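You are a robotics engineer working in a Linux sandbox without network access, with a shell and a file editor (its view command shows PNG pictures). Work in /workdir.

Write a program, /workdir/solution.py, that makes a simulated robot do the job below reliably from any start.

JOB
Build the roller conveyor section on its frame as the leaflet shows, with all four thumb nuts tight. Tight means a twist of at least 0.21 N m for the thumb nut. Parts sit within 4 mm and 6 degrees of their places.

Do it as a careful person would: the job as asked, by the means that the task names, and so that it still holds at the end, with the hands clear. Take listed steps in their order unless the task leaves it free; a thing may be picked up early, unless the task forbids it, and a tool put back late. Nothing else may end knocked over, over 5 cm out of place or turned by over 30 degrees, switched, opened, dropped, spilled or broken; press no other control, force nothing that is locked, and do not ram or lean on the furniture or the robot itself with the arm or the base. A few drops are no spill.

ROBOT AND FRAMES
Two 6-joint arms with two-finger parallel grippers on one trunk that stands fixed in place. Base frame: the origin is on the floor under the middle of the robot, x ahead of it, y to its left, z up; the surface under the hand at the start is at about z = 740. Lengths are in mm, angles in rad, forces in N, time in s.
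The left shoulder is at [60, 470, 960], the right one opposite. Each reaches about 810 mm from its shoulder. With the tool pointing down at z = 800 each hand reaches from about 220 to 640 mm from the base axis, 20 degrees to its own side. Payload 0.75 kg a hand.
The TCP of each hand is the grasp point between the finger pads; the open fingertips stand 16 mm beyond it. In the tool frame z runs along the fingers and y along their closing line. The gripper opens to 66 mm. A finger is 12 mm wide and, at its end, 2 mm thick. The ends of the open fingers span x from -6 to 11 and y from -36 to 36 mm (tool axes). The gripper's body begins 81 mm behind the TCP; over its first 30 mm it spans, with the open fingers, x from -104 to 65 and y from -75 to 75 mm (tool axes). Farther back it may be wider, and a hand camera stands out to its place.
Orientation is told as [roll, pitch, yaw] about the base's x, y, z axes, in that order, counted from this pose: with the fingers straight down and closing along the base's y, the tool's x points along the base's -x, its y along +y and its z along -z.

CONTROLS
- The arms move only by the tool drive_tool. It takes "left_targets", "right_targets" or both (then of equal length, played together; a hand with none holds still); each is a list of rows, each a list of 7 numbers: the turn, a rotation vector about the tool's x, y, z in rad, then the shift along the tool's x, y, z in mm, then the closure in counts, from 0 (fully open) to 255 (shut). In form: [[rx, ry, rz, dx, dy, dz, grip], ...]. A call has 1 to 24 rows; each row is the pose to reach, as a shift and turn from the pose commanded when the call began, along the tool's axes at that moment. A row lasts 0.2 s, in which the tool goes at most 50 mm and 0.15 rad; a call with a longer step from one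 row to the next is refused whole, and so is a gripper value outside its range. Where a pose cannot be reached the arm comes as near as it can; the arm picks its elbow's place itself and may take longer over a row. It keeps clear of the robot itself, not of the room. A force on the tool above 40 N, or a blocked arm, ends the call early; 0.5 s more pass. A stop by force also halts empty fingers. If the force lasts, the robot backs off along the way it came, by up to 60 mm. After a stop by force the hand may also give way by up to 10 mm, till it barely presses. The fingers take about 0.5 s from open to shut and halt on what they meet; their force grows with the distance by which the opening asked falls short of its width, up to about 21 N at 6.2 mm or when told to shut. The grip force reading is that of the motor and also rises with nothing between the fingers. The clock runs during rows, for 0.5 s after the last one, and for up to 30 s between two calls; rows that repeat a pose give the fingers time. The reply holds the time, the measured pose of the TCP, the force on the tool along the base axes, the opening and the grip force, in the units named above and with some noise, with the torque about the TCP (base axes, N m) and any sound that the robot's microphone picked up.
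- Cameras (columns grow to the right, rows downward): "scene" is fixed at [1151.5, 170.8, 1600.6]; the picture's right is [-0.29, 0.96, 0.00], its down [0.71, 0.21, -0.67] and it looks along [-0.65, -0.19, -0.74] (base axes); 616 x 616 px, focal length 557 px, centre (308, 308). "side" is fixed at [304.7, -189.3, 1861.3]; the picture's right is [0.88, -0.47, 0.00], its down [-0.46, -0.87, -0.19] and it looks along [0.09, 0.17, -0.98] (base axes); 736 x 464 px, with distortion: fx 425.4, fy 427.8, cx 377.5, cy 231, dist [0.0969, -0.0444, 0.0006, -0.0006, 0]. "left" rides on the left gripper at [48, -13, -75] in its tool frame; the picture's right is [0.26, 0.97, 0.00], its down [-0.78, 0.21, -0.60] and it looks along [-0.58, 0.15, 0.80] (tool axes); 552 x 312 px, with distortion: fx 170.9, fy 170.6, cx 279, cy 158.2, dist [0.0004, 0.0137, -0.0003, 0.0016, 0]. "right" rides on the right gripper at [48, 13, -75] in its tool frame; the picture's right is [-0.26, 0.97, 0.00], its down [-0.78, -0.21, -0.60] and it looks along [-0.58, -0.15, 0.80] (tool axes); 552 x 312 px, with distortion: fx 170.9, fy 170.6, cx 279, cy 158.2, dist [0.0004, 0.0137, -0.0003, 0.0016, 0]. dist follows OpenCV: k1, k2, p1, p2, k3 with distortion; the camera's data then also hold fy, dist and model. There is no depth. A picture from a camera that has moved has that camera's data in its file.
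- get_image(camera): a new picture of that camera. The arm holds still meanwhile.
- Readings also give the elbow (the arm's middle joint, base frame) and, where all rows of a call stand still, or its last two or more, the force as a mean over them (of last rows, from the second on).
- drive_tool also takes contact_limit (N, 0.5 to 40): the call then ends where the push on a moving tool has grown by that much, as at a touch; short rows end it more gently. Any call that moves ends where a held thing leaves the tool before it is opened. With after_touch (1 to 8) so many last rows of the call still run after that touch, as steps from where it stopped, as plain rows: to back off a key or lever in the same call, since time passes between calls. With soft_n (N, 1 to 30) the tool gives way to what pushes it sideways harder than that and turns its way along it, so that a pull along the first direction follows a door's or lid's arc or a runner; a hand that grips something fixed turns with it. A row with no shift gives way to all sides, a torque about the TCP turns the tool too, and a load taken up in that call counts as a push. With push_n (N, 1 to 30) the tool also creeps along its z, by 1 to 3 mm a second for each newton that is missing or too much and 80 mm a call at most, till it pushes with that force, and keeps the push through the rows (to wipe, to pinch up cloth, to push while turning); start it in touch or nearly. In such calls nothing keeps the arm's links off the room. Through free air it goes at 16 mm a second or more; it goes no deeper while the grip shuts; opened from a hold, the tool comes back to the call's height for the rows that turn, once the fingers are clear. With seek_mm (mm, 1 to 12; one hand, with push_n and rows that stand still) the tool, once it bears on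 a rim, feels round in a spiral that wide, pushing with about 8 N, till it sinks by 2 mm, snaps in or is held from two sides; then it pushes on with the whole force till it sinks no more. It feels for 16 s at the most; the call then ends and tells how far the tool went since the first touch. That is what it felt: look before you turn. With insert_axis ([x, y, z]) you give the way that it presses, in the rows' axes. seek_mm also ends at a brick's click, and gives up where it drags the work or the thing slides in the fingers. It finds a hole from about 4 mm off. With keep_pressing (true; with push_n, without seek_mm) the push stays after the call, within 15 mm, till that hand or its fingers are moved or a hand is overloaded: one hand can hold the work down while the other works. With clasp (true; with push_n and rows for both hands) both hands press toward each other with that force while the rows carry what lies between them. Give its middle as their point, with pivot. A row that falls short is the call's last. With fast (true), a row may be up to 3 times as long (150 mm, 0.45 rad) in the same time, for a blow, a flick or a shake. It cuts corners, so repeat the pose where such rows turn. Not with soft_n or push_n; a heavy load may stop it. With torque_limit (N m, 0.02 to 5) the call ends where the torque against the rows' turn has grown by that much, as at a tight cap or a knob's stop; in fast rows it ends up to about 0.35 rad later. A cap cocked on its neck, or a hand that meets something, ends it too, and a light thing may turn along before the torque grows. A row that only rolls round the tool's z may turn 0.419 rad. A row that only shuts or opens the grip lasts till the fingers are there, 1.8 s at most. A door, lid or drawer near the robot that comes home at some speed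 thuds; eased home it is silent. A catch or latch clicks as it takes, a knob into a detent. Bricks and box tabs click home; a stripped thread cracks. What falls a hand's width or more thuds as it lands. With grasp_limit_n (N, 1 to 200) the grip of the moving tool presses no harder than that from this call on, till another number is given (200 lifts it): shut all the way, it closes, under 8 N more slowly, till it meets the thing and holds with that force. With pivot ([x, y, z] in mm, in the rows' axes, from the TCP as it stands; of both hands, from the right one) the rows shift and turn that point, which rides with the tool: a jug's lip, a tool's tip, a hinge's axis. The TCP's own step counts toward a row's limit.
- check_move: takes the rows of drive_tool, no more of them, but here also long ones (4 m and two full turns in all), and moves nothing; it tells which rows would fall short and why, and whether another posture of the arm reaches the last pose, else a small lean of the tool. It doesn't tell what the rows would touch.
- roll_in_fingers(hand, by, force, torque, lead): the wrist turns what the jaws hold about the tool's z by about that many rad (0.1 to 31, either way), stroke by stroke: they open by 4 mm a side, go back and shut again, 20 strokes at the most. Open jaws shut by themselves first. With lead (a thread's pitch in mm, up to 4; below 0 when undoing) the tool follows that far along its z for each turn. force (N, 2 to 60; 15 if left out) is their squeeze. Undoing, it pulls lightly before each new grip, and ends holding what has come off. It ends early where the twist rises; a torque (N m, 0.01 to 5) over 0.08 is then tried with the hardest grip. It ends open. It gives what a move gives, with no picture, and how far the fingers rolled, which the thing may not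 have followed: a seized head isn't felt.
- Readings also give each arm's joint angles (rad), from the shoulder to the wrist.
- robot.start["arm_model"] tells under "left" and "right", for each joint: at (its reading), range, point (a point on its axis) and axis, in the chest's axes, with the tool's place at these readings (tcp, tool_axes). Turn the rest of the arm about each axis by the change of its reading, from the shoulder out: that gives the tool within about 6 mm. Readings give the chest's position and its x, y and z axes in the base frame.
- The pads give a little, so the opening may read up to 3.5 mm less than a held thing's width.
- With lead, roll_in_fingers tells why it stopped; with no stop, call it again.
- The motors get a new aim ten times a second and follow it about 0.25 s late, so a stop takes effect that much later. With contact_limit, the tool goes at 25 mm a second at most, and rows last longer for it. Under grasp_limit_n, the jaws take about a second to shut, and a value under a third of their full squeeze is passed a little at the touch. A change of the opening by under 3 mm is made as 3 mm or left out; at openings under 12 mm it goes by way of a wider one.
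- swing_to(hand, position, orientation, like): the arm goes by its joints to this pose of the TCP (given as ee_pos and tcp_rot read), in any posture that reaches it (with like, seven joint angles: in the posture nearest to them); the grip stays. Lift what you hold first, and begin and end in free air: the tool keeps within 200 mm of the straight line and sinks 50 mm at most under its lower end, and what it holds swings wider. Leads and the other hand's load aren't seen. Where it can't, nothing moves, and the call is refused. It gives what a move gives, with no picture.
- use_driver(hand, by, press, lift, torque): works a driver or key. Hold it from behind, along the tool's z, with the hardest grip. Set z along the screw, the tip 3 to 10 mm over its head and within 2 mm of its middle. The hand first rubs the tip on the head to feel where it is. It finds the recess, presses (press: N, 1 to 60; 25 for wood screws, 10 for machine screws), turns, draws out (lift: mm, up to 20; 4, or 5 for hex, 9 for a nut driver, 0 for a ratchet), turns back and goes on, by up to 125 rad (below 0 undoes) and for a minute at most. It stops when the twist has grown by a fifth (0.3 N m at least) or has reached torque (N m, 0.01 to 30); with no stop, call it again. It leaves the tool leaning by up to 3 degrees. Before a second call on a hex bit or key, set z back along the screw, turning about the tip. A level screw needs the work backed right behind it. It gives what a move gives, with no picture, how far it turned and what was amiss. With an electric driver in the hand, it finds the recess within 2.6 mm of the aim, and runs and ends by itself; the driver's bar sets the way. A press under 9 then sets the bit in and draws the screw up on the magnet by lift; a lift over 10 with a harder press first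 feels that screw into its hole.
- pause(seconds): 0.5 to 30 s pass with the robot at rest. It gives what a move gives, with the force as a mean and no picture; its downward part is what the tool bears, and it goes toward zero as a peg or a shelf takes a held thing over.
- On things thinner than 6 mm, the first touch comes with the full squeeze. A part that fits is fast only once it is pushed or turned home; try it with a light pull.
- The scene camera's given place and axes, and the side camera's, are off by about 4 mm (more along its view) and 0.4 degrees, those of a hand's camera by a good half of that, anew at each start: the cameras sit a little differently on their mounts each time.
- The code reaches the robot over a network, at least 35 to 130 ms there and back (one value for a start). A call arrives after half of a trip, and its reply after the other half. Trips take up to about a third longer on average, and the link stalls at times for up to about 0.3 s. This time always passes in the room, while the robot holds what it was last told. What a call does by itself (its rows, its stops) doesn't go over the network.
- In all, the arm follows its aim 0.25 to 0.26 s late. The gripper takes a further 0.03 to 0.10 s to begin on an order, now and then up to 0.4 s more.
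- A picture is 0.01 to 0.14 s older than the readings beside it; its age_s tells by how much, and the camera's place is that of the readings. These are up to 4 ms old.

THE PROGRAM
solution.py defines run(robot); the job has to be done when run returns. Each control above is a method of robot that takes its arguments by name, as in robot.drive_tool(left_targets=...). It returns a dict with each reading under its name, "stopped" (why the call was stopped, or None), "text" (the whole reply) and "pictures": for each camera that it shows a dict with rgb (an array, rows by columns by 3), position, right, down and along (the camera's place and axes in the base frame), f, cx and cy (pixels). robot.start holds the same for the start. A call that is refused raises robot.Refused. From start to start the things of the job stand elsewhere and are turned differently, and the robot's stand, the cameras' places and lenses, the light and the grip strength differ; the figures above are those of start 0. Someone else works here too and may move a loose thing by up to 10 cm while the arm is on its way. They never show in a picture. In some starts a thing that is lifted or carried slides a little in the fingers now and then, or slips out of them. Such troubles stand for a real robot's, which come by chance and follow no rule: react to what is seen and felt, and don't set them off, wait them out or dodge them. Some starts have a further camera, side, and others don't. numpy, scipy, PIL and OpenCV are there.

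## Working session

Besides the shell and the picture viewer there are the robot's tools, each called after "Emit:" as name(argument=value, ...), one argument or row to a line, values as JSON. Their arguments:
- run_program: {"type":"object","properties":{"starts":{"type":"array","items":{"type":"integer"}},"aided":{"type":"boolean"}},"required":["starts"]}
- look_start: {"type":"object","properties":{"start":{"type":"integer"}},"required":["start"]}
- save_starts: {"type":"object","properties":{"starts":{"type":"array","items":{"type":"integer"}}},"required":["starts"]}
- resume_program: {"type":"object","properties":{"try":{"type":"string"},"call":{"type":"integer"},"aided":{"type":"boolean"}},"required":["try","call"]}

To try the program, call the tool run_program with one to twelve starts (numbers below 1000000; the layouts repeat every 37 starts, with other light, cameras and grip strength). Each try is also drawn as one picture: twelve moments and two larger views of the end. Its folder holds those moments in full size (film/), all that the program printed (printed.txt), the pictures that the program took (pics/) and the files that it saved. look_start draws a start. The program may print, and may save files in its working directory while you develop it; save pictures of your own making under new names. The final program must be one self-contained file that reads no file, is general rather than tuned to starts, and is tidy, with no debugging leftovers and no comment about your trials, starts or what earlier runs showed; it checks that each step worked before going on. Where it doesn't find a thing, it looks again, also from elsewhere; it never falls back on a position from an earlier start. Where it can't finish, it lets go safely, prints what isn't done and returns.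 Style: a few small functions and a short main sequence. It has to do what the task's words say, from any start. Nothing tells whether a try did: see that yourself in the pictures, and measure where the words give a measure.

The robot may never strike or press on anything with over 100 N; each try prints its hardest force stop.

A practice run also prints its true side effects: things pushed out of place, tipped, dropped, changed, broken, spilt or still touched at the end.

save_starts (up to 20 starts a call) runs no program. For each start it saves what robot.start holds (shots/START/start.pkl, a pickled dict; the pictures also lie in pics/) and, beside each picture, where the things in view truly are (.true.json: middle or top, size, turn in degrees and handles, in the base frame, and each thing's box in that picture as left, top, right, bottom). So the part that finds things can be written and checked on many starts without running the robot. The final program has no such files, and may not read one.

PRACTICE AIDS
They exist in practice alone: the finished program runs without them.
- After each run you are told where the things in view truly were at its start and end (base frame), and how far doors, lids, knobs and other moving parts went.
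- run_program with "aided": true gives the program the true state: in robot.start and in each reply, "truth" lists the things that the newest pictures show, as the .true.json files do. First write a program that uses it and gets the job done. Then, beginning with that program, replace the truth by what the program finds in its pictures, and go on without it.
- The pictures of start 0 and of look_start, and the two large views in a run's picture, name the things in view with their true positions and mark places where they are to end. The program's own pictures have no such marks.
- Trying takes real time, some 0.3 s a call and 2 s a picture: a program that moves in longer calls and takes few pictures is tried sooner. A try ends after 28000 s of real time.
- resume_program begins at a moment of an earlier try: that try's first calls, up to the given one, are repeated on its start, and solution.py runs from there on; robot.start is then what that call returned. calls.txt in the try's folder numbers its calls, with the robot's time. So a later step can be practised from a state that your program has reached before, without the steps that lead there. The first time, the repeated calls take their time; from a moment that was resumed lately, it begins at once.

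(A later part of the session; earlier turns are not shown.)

View /workdir/v/slips.png

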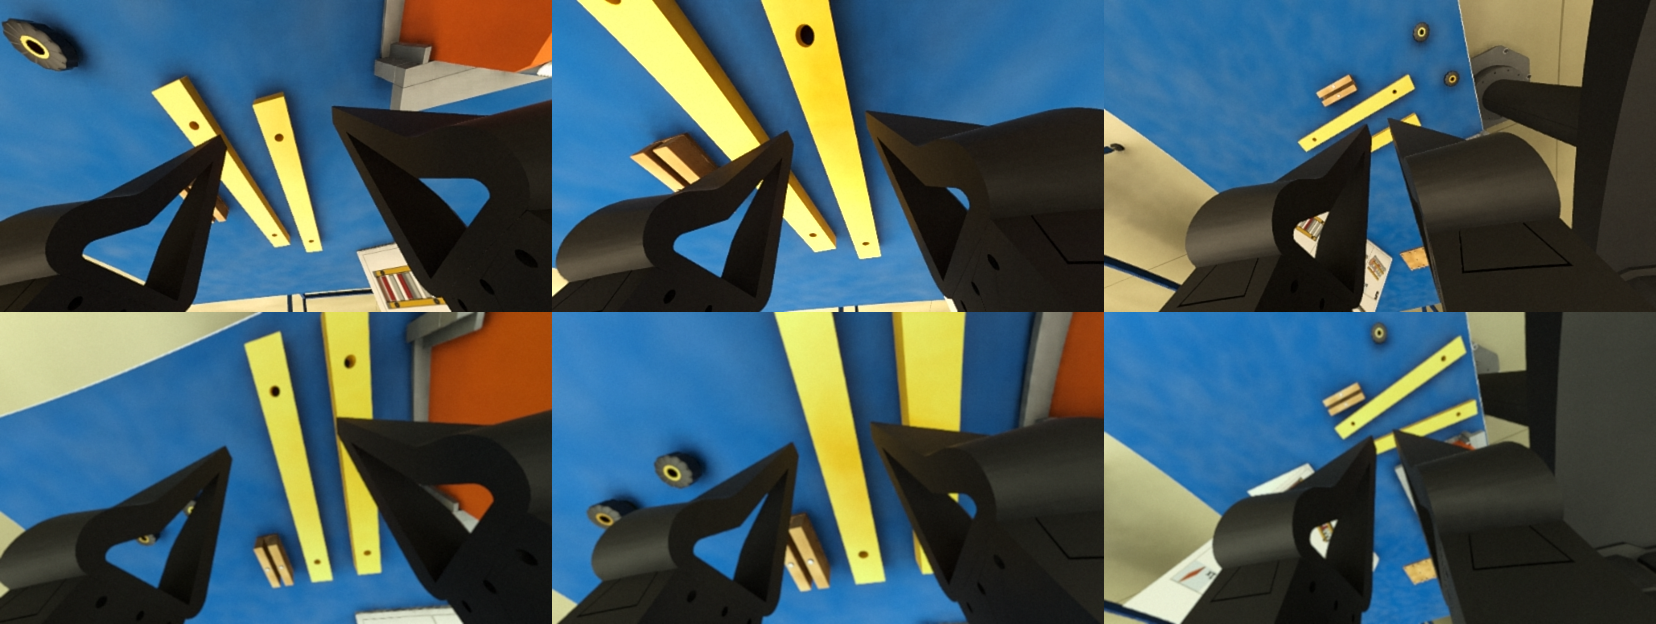

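Emit:
run_program(
  starts=[629034,666001,703003,740005,777007,814009,851011,888013,925015,962017,999019,36999],
)

```text
start 629034: the program ran to its end; ended at 1514 s after 920 calls; force stops 0; side effects: none; picture: runs/074_start629034/film.png
truly, at the start (base frame, mm): steel roller middle [343.0, 295.0, 761.0], turned 0.0 degrees; steel roller middle [451.0, 295.0, 761.0], turned 180.0 degrees; steel roller middle [499.0, 295.0, 761.0], turned 0.0 degrees; brake roller middle [395.0, 295.0, 761.0], turned 0.0 degrees; steel roller middle [603.0, 295.0, 761.0], turned 0.0 degrees; brake roller middle [551.0, 295.0, 761.0], turned 0.0 degrees; end stop middle [520.0, -365.0, 789.0], turned -90.0 degrees; guide bar middle [487.0, -228.0, 748.0], turned 0.0 degrees; guide bar middle [504.0, -307.0, 748.0], turned -9.0 degrees; thumb nut middle [342.0, -58.0, 748.0], turned 9.0 degrees; thumb nut middle [335.0, -111.0, 748.0], turned -178.0 degrees; thumb nut middle [357.0, 56.0, 748.0], turned 46.0 degrees; thumb nut middle [642.0, -94.0, 748.0], turned -94.0 degrees; conveyor frame middle [500.0, 0.0, 777.0], turned -90.0 degrees
truly, at the end (base frame, mm): steel roller middle [499.0, 34.0, 780.0], turned 90.0 degrees; steel roller middle [498.0, 84.0, 780.0], turned -90.0 degrees; steel roller middle [501.0, -65.0, 780.0], turned -90.0 degrees; brake roller middle [499.0, -115.0, 780.0], turned -90.0 degrees; steel roller middle [500.0, 134.0, 780.0], turned 90.0 degrees; brake roller middle [500.0, -16.0, 780.0], turned 90.0 degrees; end stop middle [501.0, -152.0, 791.0], turned -90.0 degrees; guide bar middle [410.0, -1.0, 796.0], turned -90.0 degrees; guide bar middle [588.0, 1.0, 796.0], turned -90.0 degrees; thumb nut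 middle [588.0, 110.0, 812.0], turned 126.0 degrees; thumb nut middle [589.0, -110.0, 812.0], turned -22.0 degrees; thumb nut middle [410.0, 109.0, 812.0], turned 119.0 degrees; thumb nut middle [411.0, -111.0, 812.0], turned 152.0 degrees
Setback: the guide bar has been moved

start 666001: the program ran to its end; ended at 1726 s after 1033 calls; force stops 0; side effects: none; picture: runs/074_start666001/film.png
truly, at the start (base frame, mm): steel roller middle [443.0, 345.0, 761.0], turned 0.0 degrees; steel roller middle [551.0, 345.0, 761.0], turned 180.0 degrees; steel roller middle [599.0, 345.0, 761.0], turned 0.0 degrees; brake roller middle [495.0, 345.0, 761.0], turned 0.0 degrees; steel roller middle [703.0, 345.0, 761.0], turned 0.0 degrees; brake roller middle [651.0, 345.0, 761.0], turned 0.0 degrees; end stop middle [620.0, -315.0, 789.0], turned -90.0 degrees; guide bar middle [607.0, -439.0, 748.0], turned -15.0 degrees; guide bar middle [591.0, -230.0, 748.0], turned 3.0 degrees; thumb nut middle [454.0, 165.0, 748.0], turned -177.0 degrees; thumb nut middle [385.0, 358.0, 748.0], turned -147.0 degrees; thumb nut middle [432.0, -16.0, 748.0], turned 138.0 degrees; thumb nut middle [401.0, 149.0, 748.0], turned -158.0 degrees; conveyor frame middle [600.0, 50.0, 777.0], turned -90.0 degrees
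truly, at the end (base frame, mm): steel roller middle [598.0, 85.0, 780.0], turned 90.0 degrees; steel roller middle [599.0, 136.0, 780.0], turned -90.0 degrees; steel roller middle [597.0, -14.0, 780.0], turned 90.0 degrees; brake roller middle [601.0, -64.0, 780.0], turned -90.0 degrees; steel roller middle [598.0, 186.0, 780.0], turned -90.0 degrees; brake roller middle [600.0, 36.0, 780.0], turned -90.0 degrees; end stop middle [598.0, -101.0, 791.0], turned -90.0 degrees; guide bar middle [689.0, 51.0, 796.0], turned -90.0 degrees; guide bar middle [511.0, 51.0, 796.0], turned -90.0 degrees; thumb nut middle [688.0, 161.0, 812.0], turned -41.0 degrees; thumb nut middle [510.0, 161.0, 812.0], turned -62.0 degrees; thumb nut middle [510.0, -59.0, 812.0], turned -49.0 degrees; thumb nut middle [688.0, -59.0, 812.0], turned -51.0 degrees
Setback: the thumb nut has been moved

start 703003: the program ran to its end; ended at 1591 s after 972 calls; force stops 0; side effects: none; picture: runs/074_start703003/film.png
truly, at the start (base frame, mm): steel roller middle [343.0, 345.0, 761.0], turned 0.0 degrees; steel roller middle [451.0, 345.0, 761.0], turned 180.0 degrees; steel roller middle [499.0, 345.0, 761.0], turned 0.0 degrees; brake roller middle [395.0, 345.0, 761.0], turned 0.0 degrees; steel roller middle [603.0, 345.0, 761.0], turned 0.0 degrees; brake roller middle [551.0, 345.0, 761.0], turned 0.0 degrees; end stop middle [520.0, -315.0, 789.0], turned -90.0 degrees; guide bar middle [459.0, -168.0, 748.0], turned -1.0 degrees; guide bar middle [584.0, -268.0, 748.0], turned 0.0 degrees; thumb nut middle [349.0, -115.0, 748.0], turned -140.0 degrees; thumb nut middle [327.0, 179.0, 748.0], turned -138.0 degrees; thumb nut middle [347.0, 64.0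, 748.0], turned 86.0 degrees; thumb nut middle [298.0, -25.0, 748.0], turned -43.0 degrees; conveyor frame middle [500.0, 50.0, 777.0], turned -90.0 degrees
truly, at the end (base frame, mm): steel roller middle [499.0, 83.0, 780.0], turned 90.0 degrees; steel roller middle [499.0, 134.0, 780.0], turned -90.0 degrees; steel roller middle [497.0, -17.0, 780.0], turned 90.0 degrees; brake roller middle [498.0, -66.0, 780.0], turned 90.0 degrees; steel roller middle [499.0, 183.0, 780.0], turned 90.0 degrees; brake roller middle [500.0, 34.0, 780.0], turned 90.0 degrees; end stop middle [497.0, -103.0, 791.0], turned -91.0 degrees; guide bar middle [410.0, 50.0, 796.0], turned -90.0 degrees; guide bar middle [588.0, 50.0, 796.0], turned -90.0 degrees; thumb nut middle [587.0, -61.0, 812.0], turned 6.0 degrees; thumb nut middle [410.0, 159.0, 812.0], turned -14.0 degrees; thumb nut middle [588.0, 159.0, 812.0], turned -124.0 degrees; thumb nut middle [409.0, -61.0, 812.0], turned -3.0 degrees
Setback: the thumb nut has been moved

start 740005: the program ran to its end; ended at 1601 s after 964 calls; force stops 0; side effects: none; picture: runs/074_start740005/film.png
truly, at the start (base frame, mm): steel roller middle [343.0, 345.0, 761.0], turned 0.0 degrees; steel roller middle [451.0, 345.0, 761.0], turned 180.0 degrees; steel roller middle [499.0, 345.0, 761.0], turned 0.0 degrees; brake roller middle [395.0, 345.0, 761.0], turned 0.0 degrees; steel roller middle [603.0, 345.0, 761.0], turned 0.0 degrees; brake roller middle [551.0, 345.0, 761.0], turned 0.0 degrees; end stop middle [520.0, -315.0, 789.0], turned -90.0 degrees; guide bar middle [489.0, -180.0, 748.0], turned 3.0 degrees; guide bar middle [464.0, -249.0, 748.0], turned 0.0 degrees; thumb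 nut middle [313.0, 223.0, 748.0], turned 33.0 degrees; thumb nut middle [644.0, 194.0, 748.0], turned -95.0 degrees; thumb nut middle [297.0, 95.0, 748.0], turned -7.0 degrees; thumb nut middle [321.0, -8.0, 748.0], turned 89.0 degrees; conveyor frame middle [500.0, 50.0, 777.0], turned -90.0 degrees
truly, at the end (base frame, mm): steel roller middle [500.0, 84.0, 780.0], turned 90.0 degrees; steel roller middle [500.0, 134.0, 780.0], turned -90.0 degrees; steel roller middle [500.0, -16.0, 780.0], turned 90.0 degrees; brake roller middle [498.0, -66.0, 780.0], turned 90.0 degrees; steel roller middle [501.0, 184.0, 780.0], turned 90.0 degrees; brake roller middle [500.0, 34.0, 780.0], turned 90.0 degrees; end stop middle [498.0, -103.0, 791.0], turned -90.0 degrees; guide bar middle [589.0, 50.0, 796.0], turned -90.0 degrees; guide bar middle [411.0, 49.0, 796.0], turned -90.0 degrees; thumb nut middle [411.0, 159.0, 812.0], turned 153.0 degrees; thumb nut middle [589.0, 159.0, 812.0], turned 84.0 degrees; thumb nut middle [589.0, -61.0, 812.0], turned 160.0 degrees; thumb nut middle [411.0, -61.0, 812.0], turned -140.0 degrees
Setback: the guide bar has been moved

start 777007: the program ran to its end; ended at 1573 s after 911 calls; force stops 0; side effects: none; picture: runs/074_start777007/film.png
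truly, at the start (base frame, mm): steel roller middle [393.0, 295.0, 761.0], turned 0.0 degrees; steel roller middle [501.0, 295.0, 761.0], turned 180.0 degrees; steel roller middle [549.0, 295.0, 761.0], turned 0.0 degrees; brake roller middle [445.0, 295.0, 761.0], turned 0.0 degrees; steel roller middle [653.0, 295.0, 761.0], turned 0.0 degrees; brake roller middle [601.0, 295.0, 761.0], turned 0.0 degrees; end stop middle [570.0, -365.0, 789.0], turned -90.0 degrees; guide bar middle [561.0, -213.0, 748.0], turned 2.0 degrees; guide bar middle [498.0, -303.0, 748.0], turned 2.0 degrees; thumb nut middle [403.0, -142.0, 748.0], turned 174.0 degrees; thumb nut middle [340.0, 151.0, 748.0], turned -41.0 degrees; thumb nut middle [405.0, 64.0, 748.0], turned 120.0 degrees; thumb nut middle [357.0, -23.0, 748.0], turned -174.0 degrees; conveyor frame middle [550.0, 0.0, 777.0], turned -90.0 degrees
truly, at the end (base frame, mm): steel roller middle [548.0, 34.0, 780.0], turned 90.0 degrees; steel roller middle [549.0, 84.0, 780.0], turned -90.0 degrees; steel roller middle [547.0, -65.0, 780.0], turned -90.0 degrees; brake roller middle [546.0, -115.0, 780.0], turned -90.0 degrees; steel roller middle [550.0, 135.0, 780.0], turned -90.0 degrees; brake roller middle [549.0, -16.0, 780.0], turned 90.0 degrees; end stop middle [547.0, -152.0, 791.0], turned -90.0 degrees; guide bar middle [459.0, 0.0, 796.0], turned -90.0 degrees; guide bar middle [637.0, 0.0, 796.0], turned -90.0 degrees; thumb nut middle [458.0, -110.0, 812.0], turned -63.0 degrees; thumb nut middle [459.0, 110.0, 812.0], turned 80.0 degrees; thumb nut middle [637.0, 109.0, 812.0], turned -99.0 degrees; thumb nut middle [636.0, -111.0, 812.0], turned -53.0 degrees

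start 814009: the program ran to its end; ended at 1651 s after 983 calls; force stops 1, the hardest at 40 N; side effects: none; picture: runs/074_start814009/film.png
truly, at the start (base frame, mm): steel roller middle [343.0, 295.0, 761.0], turned 0.0 degrees; steel roller middle [451.0, 295.0, 761.0], turned 180.0 degrees; steel roller middle [499.0, 295.0, 761.0], turned 0.0 degrees; brake roller middle [395.0, 295.0, 761.0], turned 0.0 degrees; steel roller middle [603.0, 295.0, 761.0], turned 0.0 degrees; brake roller middle [551.0, 295.0, 761.0], turned 0.0 degrees; end stop middle [520.0, -365.0, 789.0], turned -90.0 degrees; guide bar middle [459.0, -219.0, 748.0], turned 4.0 degrees; guide bar middle [471.0, -304.0, 748.0], turned -5.0 degrees; thumb nut middle [311.0, 106.0, 748.0], turned 157.0 degrees; thumb nut middle [326.0, 25.0, 748.0], turned 10.0 degrees; thumb nut middle [294.0, -71.0, 748.0], turned 68.0 degrees; thumb nut middle [340.0, -141.0, 748.0], turned -170.0 degrees; conveyor frame middle [500.0, 0.0, 777.0], turned -90.0 degrees
truly, at the end (base frame, mm): steel roller middle [499.0, 34.0, 780.0], turned 90.0 degrees; steel roller middle [501.0, 84.0, 780.0], turned -90.0 degrees; steel roller middle [497.0, -66.0, 780.0], turned -90.0 degrees; brake roller middle [497.0, -115.0, 780.0], turned -90.0 degrees; steel roller middle [500.0, 134.0, 780.0], turned 90.0 degrees; brake roller middle [499.0, -16.0, 780.0], turned 90.0 degrees; end stop middle [497.0, -153.0, 791.0], turned -90.0 degrees; guide bar middle [411.0, 0.0, 796.0], turned -90.0 degrees; guide bar middle [588.0, -1.0, 796.0], turned -90.0 degrees; thumb nut middle [410.0, 110.0, 812.0], turned -61.0 degrees; thumb nut middle [588.0, 109.0, 812.0], turned 175.0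 degrees; thumb nut middle [588.0, -111.0, 812.0], turned -163.0 degrees; thumb nut middle [410.0, -110.0, 812.0], turned 6.0 degrees
Setback: the arms were stopped: stopped in row 7 (right hand): the force on the tool passed its limit at 40 N (the readings are from after the stop); the commanded pose is now the measured one

start 851011: the program ran to its end; ended at 1637 s after 987 calls; force stops 0; side effects: none; picture: runs/074_start851011/film.png
truly, at the start (base frame, mm): steel roller middle [343.0, 345.0, 761.0], turned 0.0 degrees; steel roller middle [451.0, 345.0, 761.0], turned 180.0 degrees; steel roller middle [499.0, 345.0, 761.0], turned 0.0 degrees; brake roller middle [395.0, 345.0, 761.0], turned 0.0 degrees; steel roller middle [603.0, 345.0, 761.0], turned 0.0 degrees; brake roller middle [551.0, 345.0, 761.0], turned 0.0 degrees; end stop middle [520.0, -315.0, 789.0], turned -90.0 degrees; guide bar middle [448.0, -169.0, 748.0], turned 1.0 degrees; guide bar middle [481.0, -252.0, 748.0], turned -10.0 degrees; thumb nut middle [302.0, 133.0, 748.0], turned 35.0 degrees; thumb nut middle [283.0, 205.0, 748.0], turned -16.0 degrees; thumb nut middle [353.0, -35.0, 748.0], turned -107.0 degrees; thumb nut middle [363.0, 120.0, 748.0], turned 3.0 degrees; conveyor frame middle [500.0, 50.0, 777.0], turned -90.0 degrees
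truly, at the end (base frame, mm): steel roller middle [497.0, 85.0, 780.0], turned 90.0 degrees; steel roller middle [498.0, 135.0, 780.0], turned -90.0 degrees; steel roller middle [498.0, -15.0, 780.0], turned 90.0 degrees; brake roller middle [496.0, -66.0, 780.0], turned 90.0 degrees; steel roller middle [498.0, 185.0, 780.0], turned 90.0 degrees; brake roller middle [498.0, 34.0, 780.0], turned 90.0 degrees; end stop middle [497.0, -102.0, 791.0], turned -90.0 degrees; guide bar middle [409.0, 51.0, 796.0], turned -90.0 degrees; guide bar middle [587.0, 50.0, 796.0], turned -90.0 degrees; thumb nut middle [587.0, 160.0, 812.0], turned -162.0 degrees; thumb nut middle [409.0, 160.0, 812.0], turned 99.0 degrees; thumb nut middle [587.0, -60.0, 812.0], turned -33.0 degrees; thumb nut middle [409.0, -60.0, 812.0], turned 92.0 degrees
Setback: the guide bar has been moved

start 888013: the program ran to its end; ended at 1690 s after 1034 calls; force stops 0; side effects: none; picture: runs/074_start888013/film.png
truly, at the start (base frame, mm): steel roller middle [443.0, 345.0, 761.0], turned 0.0 degrees; steel roller middle [551.0, 345.0, 761.0], turned 180.0 degrees; steel roller middle [599.0, 345.0, 761.0], turned 0.0 degrees; brake roller middle [495.0, 345.0, 761.0], turned 0.0 degrees; steel roller middle [703.0, 345.0, 761.0], turned 0.0 degrees; brake roller middle [651.0, 345.0, 761.0], turned 0.0 degrees; end stop middle [620.0, -315.0, 789.0], turned -90.0 degrees; guide bar middle [614.0, -166.0, 748.0], turned 0.0 degrees; guide bar middle [731.0, -242.0, 748.0], turned -5.0 degrees; thumb nut middle [396.0, -185.0, 748.0], turned -95.0 degrees; thumb nut middle [393.0, -33.0, 748.0], turned 177.0 degrees; thumb nut middle [428.0, 207.0, 748.0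], turned 99.0 degrees; thumb nut middle [445.0, 41.0, 748.0], turned 26.0 degrees; conveyor frame middle [600.0, 50.0, 777.0], turned -90.0 degrees
truly, at the end (base frame, mm): steel roller middle [599.0, 86.0, 780.0], turned 90.0 degrees; steel roller middle [599.0, 136.0, 780.0], turned -91.0 degrees; steel roller middle [598.0, -14.0, 780.0], turned -91.0 degrees; brake roller middle [595.0, -65.0, 780.0], turned 90.0 degrees; steel roller middle [599.0, 186.0, 780.0], turned -91.0 degrees; brake roller middle [597.0, 36.0, 780.0], turned -91.0 degrees; end stop middle [596.0, -101.0, 791.0], turned -91.0 degrees; guide bar middle [509.0, 52.0, 796.0], turned 90.0 degrees; guide bar middle [687.0, 51.0, 796.0], turned 90.0 degrees; thumb nut middle [508.0, -59.0, 812.0], turned 60.0 degrees; thumb nut middle [686.0, -60.0, 812.0], turned -72.0 degrees; thumb nut middle [509.0, 161.0, 812.0], turned -148.0 degrees; thumb nut middle [687.0, 160.0, 812.0], turned 128.0 degrees

start 925015: the program ran to its end; ended at 1466 s after 893 calls; force stops 0; side effects: none; picture: runs/074_start925015/film.png
truly, at the start (base frame, mm): steel roller middle [393.0, 395.0, 761.0], turned 0.0 degrees; steel roller middle [501.0, 395.0, 761.0], turned 180.0 degrees; steel roller middle [549.0, 395.0, 761.0], turned 0.0 degrees; brake roller middle [445.0, 395.0, 761.0], turned 0.0 degrees; steel roller middle [653.0, 395.0, 761.0], turned 0.0 degrees; brake roller middle [601.0, 395.0, 761.0], turned 0.0 degrees; end stop middle [570.0, -265.0, 789.0], turned -90.0 degrees; guide bar middle [522.0, -125.0, 748.0], turned -1.0 degrees; guide bar middle [490.0, -198.0, 748.0], turned 3.0 degrees; thumb nut middle [375.0, 252.0, 748.0], turned -30.0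 degrees; thumb nut middle [354.0, 45.0, 748.0], turned -94.0 degrees; thumb nut middle [379.0, 130.0, 748.0], turned 93.0 degrees; thumb nut middle [361.0, -24.0, 748.0], turned -106.0 degrees; conveyor frame middle [550.0, 100.0, 777.0], turned -90.0 degrees
truly, at the end (base frame, mm): steel roller middle [548.0, 134.0, 780.0], turned 90.0 degrees; steel roller middle [549.0, 184.0, 780.0], turned -90.0 degrees; steel roller middle [548.0, 34.0, 780.0], turned 90.0 degrees; brake roller middle [548.0, -16.0, 780.0], turned 90.0 degrees; steel roller middle [550.0, 234.0, 780.0], turned 90.0 degrees; brake roller middle [549.0, 84.0, 780.0], turned 90.0 degrees; end stop middle [548.0, -53.0, 791.0], turned -90.0 degrees; guide bar middle [460.0, 99.0, 796.0], turned 90.0 degrees; guide bar middle [638.0, 100.0, 796.0], turned 90.0 degrees; thumb nut middle [460.0, 209.0, 812.0], turned 88.0 degrees; thumb nut middle [637.0, -11.0, 812.0], turned 82.0 degrees; thumb nut middle [638.0, 209.0, 812.0], turned -123.0 degrees; thumb nut middle [459.0, -11.0, 812.0], turned 41.0 degrees

start 962017: the program ran to its end; ended at 1449 s after 890 calls; force stops 0; side effects: none; picture: runs/074_start962017/film.png
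truly, at the start (base frame, mm): steel roller middle [393.0, 295.0, 761.0], turned 0.0 degrees; steel roller middle [501.0, 295.0, 761.0], turned 180.0 degrees; steel roller middle [549.0, 295.0, 761.0], turned 0.0 degrees; brake roller middle [445.0, 295.0, 761.0], turned 0.0 degrees; steel roller middle [653.0, 295.0, 761.0], turned 0.0 degrees; brake roller middle [601.0, 295.0, 761.0], turned 0.0 degrees; end stop middle [570.0, -365.0, 789.0], turned -90.0 degrees; guide bar middle [603.0, -234.0, 748.0], turned -3.0 degrees; guide bar middle [479.0, -318.0, 748.0], turned 4.0 degrees; thumb nut middle [386.0, 101.0, 748.0], turned -139.0 degrees; thumb nut middle [395.0, 163.0, 748.0], turned 48.0 degrees; thumb nut middle [395.0, -90.0, 748.0], turned 165.0 degrees; thumb nut middle [402.0, -230.0, 748.0], turned -65.0 degrees; conveyor frame middle [550.0, 0.0, 777.0], turned -90.0 degrees
truly, at the end (base frame, mm): steel roller middle [551.0, 34.0, 780.0], turned 90.0 degrees; steel roller middle [551.0, 84.0, 780.0], turned -90.0 degrees; steel roller middle [550.0, -65.0, 780.0], turned -90.0 degrees; brake roller middle [550.0, -116.0, 780.0], turned 90.0 degrees; steel roller middle [551.0, 134.0, 780.0], turned -90.0 degrees; brake roller middle [550.0, -16.0, 780.0], turned 90.0 degrees; end stop middle [550.0, -152.0, 791.0], turned -90.0 degrees; guide bar middle [460.0, 0.0, 796.0], turned -90.0 degrees; guide bar middle [638.0, 0.0, 796.0], turned -90.0 degrees; thumb nut middle [638.0, 109.0, 812.0], turned -6.0 degrees; thumb nut middle [460.0, 110.0, 812.0], turned -178.0 degrees; thumb nut middle [638.0, -111.0, 812.0], turned -60.0 degrees; thumb nut middle [460.0, -110.0, 812.0], turned 85.0 degrees

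start 999019: the program ran to its end; ended at 1491 s after 880 calls; force stops 0; side effects: none; picture: runs/074_start999019/film.png
truly, at the start (base frame, mm): steel roller middle [393.0, 295.0, 761.0], turned 0.0 degrees; steel roller middle [501.0, 295.0, 761.0], turned 180.0 degrees; steel roller middle [549.0, 295.0, 761.0], turned 0.0 degrees; brake roller middle [445.0, 295.0, 761.0], turned 0.0 degrees; steel roller middle [653.0, 295.0, 761.0], turned 0.0 degrees; brake roller middle [601.0, 295.0, 761.0], turned 0.0 degrees; end stop middle [570.0, -365.0, 789.0], turned -90.0 degrees; guide bar middle [534.0, -215.0, 748.0], turned 0.0 degrees; guide bar middle [609.0, -308.0, 748.0], turned 4.0 degrees; thumb nut middle [412.0, 68.0, 748.0], turned 167.0 degrees; thumb nut middle [374.0, -114.0, 748.0], turned -50.0 degrees; thumb nut middle [407.0, 2.0, 748.0], turned -84.0 degrees; thumb nut middle [351.0, 33.0, 748.0], turned -37.0 degrees; conveyor frame middle [550.0, 0.0, 777.0], turned -90.0 degrees
truly, at the end (base frame, mm): steel roller middle [549.0, 34.0, 780.0], turned 90.0 degrees; steel roller middle [549.0, 84.0, 780.0], turned -90.0 degrees; steel roller middle [548.0, -66.0, 780.0], turned 90.0 degrees; brake roller middle [547.0, -115.0, 780.0], turned -90.0 degrees; steel roller middle [549.0, 134.0, 780.0], turned -90.0 degrees; brake roller middle [550.0, -16.0, 780.0], turned 90.0 degrees; end stop middle [547.0, -152.0, 791.0], turned -90.0 degrees; guide bar middle [461.0, 0.0, 796.0], turned -90.0 degrees; guide bar middle [638.0, -1.0, 796.0], turned -90.0 degrees; thumb nut middle [460.0, 110.0, 812.0], turned -87.0 degrees; thumb nut middle [637.0, -111.0, 812.0], turned 74.0 degrees; thumb nut middle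 [459.0, -110.0, 812.0], turned 57.0 degrees; thumb nut middle [638.0, 109.0, 812.0], turned 113.0 degrees

start 36999: the program ran to its end; ended at 1535 s after 894 calls; force stops 0; side effects: none; picture: runs/074_start36999/film.png
truly, at the start (base frame, mm): steel roller middle [393.0, 245.0, 761.0], turned 0.0 degrees; steel roller middle [501.0, 245.0, 761.0], turned 180.0 degrees; steel roller middle [549.0, 245.0, 761.0], turned 0.0 degrees; brake roller middle [445.0, 245.0, 761.0], turned 0.0 degrees; steel roller middle [653.0, 245.0, 761.0], turned 0.0 degrees; brake roller middle [601.0, 245.0, 761.0], turned 0.0 degrees; end stop middle [570.0, -415.0, 789.0], turned -90.0 degrees; guide bar middle [540.0, -276.0, 748.0], turned 0.0 degrees; guide bar middle [533.0, -347.0, 748.0], turned 2.0 degrees; thumb nut middle [346.0, 58.0, 748.0], turned -3.0 degrees; thumb nut middle [336.0, -138.0, 748.0], turned -76.0 degrees; thumb nut middle [403.0, 15.0, 748.0], turned 46.0 degrees; thumb nut middle [396.0, -193.0, 748.0], turned 99.0 degrees; conveyor frame middle [550.0, -50.0, 777.0], turned -90.0 degrees
truly, at the end (base frame, mm): steel roller middle [549.0, -16.0, 780.0], turned 90.0 degrees; steel roller middle [548.0, 34.0, 780.0], turned -90.0 degrees; steel roller middle [549.0, -115.0, 780.0], turned -90.0 degrees; brake roller middle [549.0, -165.0, 780.0], turned 90.0 degrees; steel roller middle [549.0, 84.0, 780.0], turned -90.0 degrees; brake roller middle [548.0, -66.0, 780.0], turned 90.0 degrees; end stop middle [551.0, -201.0, 791.0], turned -90.0 degrees; guide bar middle [460.0, -50.0, 796.0], turned -90.0 degrees; guide bar middle [639.0, -49.0, 796.0], turned -90.0 degrees; thumb nut middle [460.0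, 60.0, 812.0], turned 129.0 degrees; thumb nut middle [638.0, -160.0, 812.0], turned 52.0 degrees; thumb nut middle [638.0, 60.0, 812.0], turned 172.0 degrees; thumb nut middle [460.0, -160.0, 812.0], turned -120.0 degrees
```

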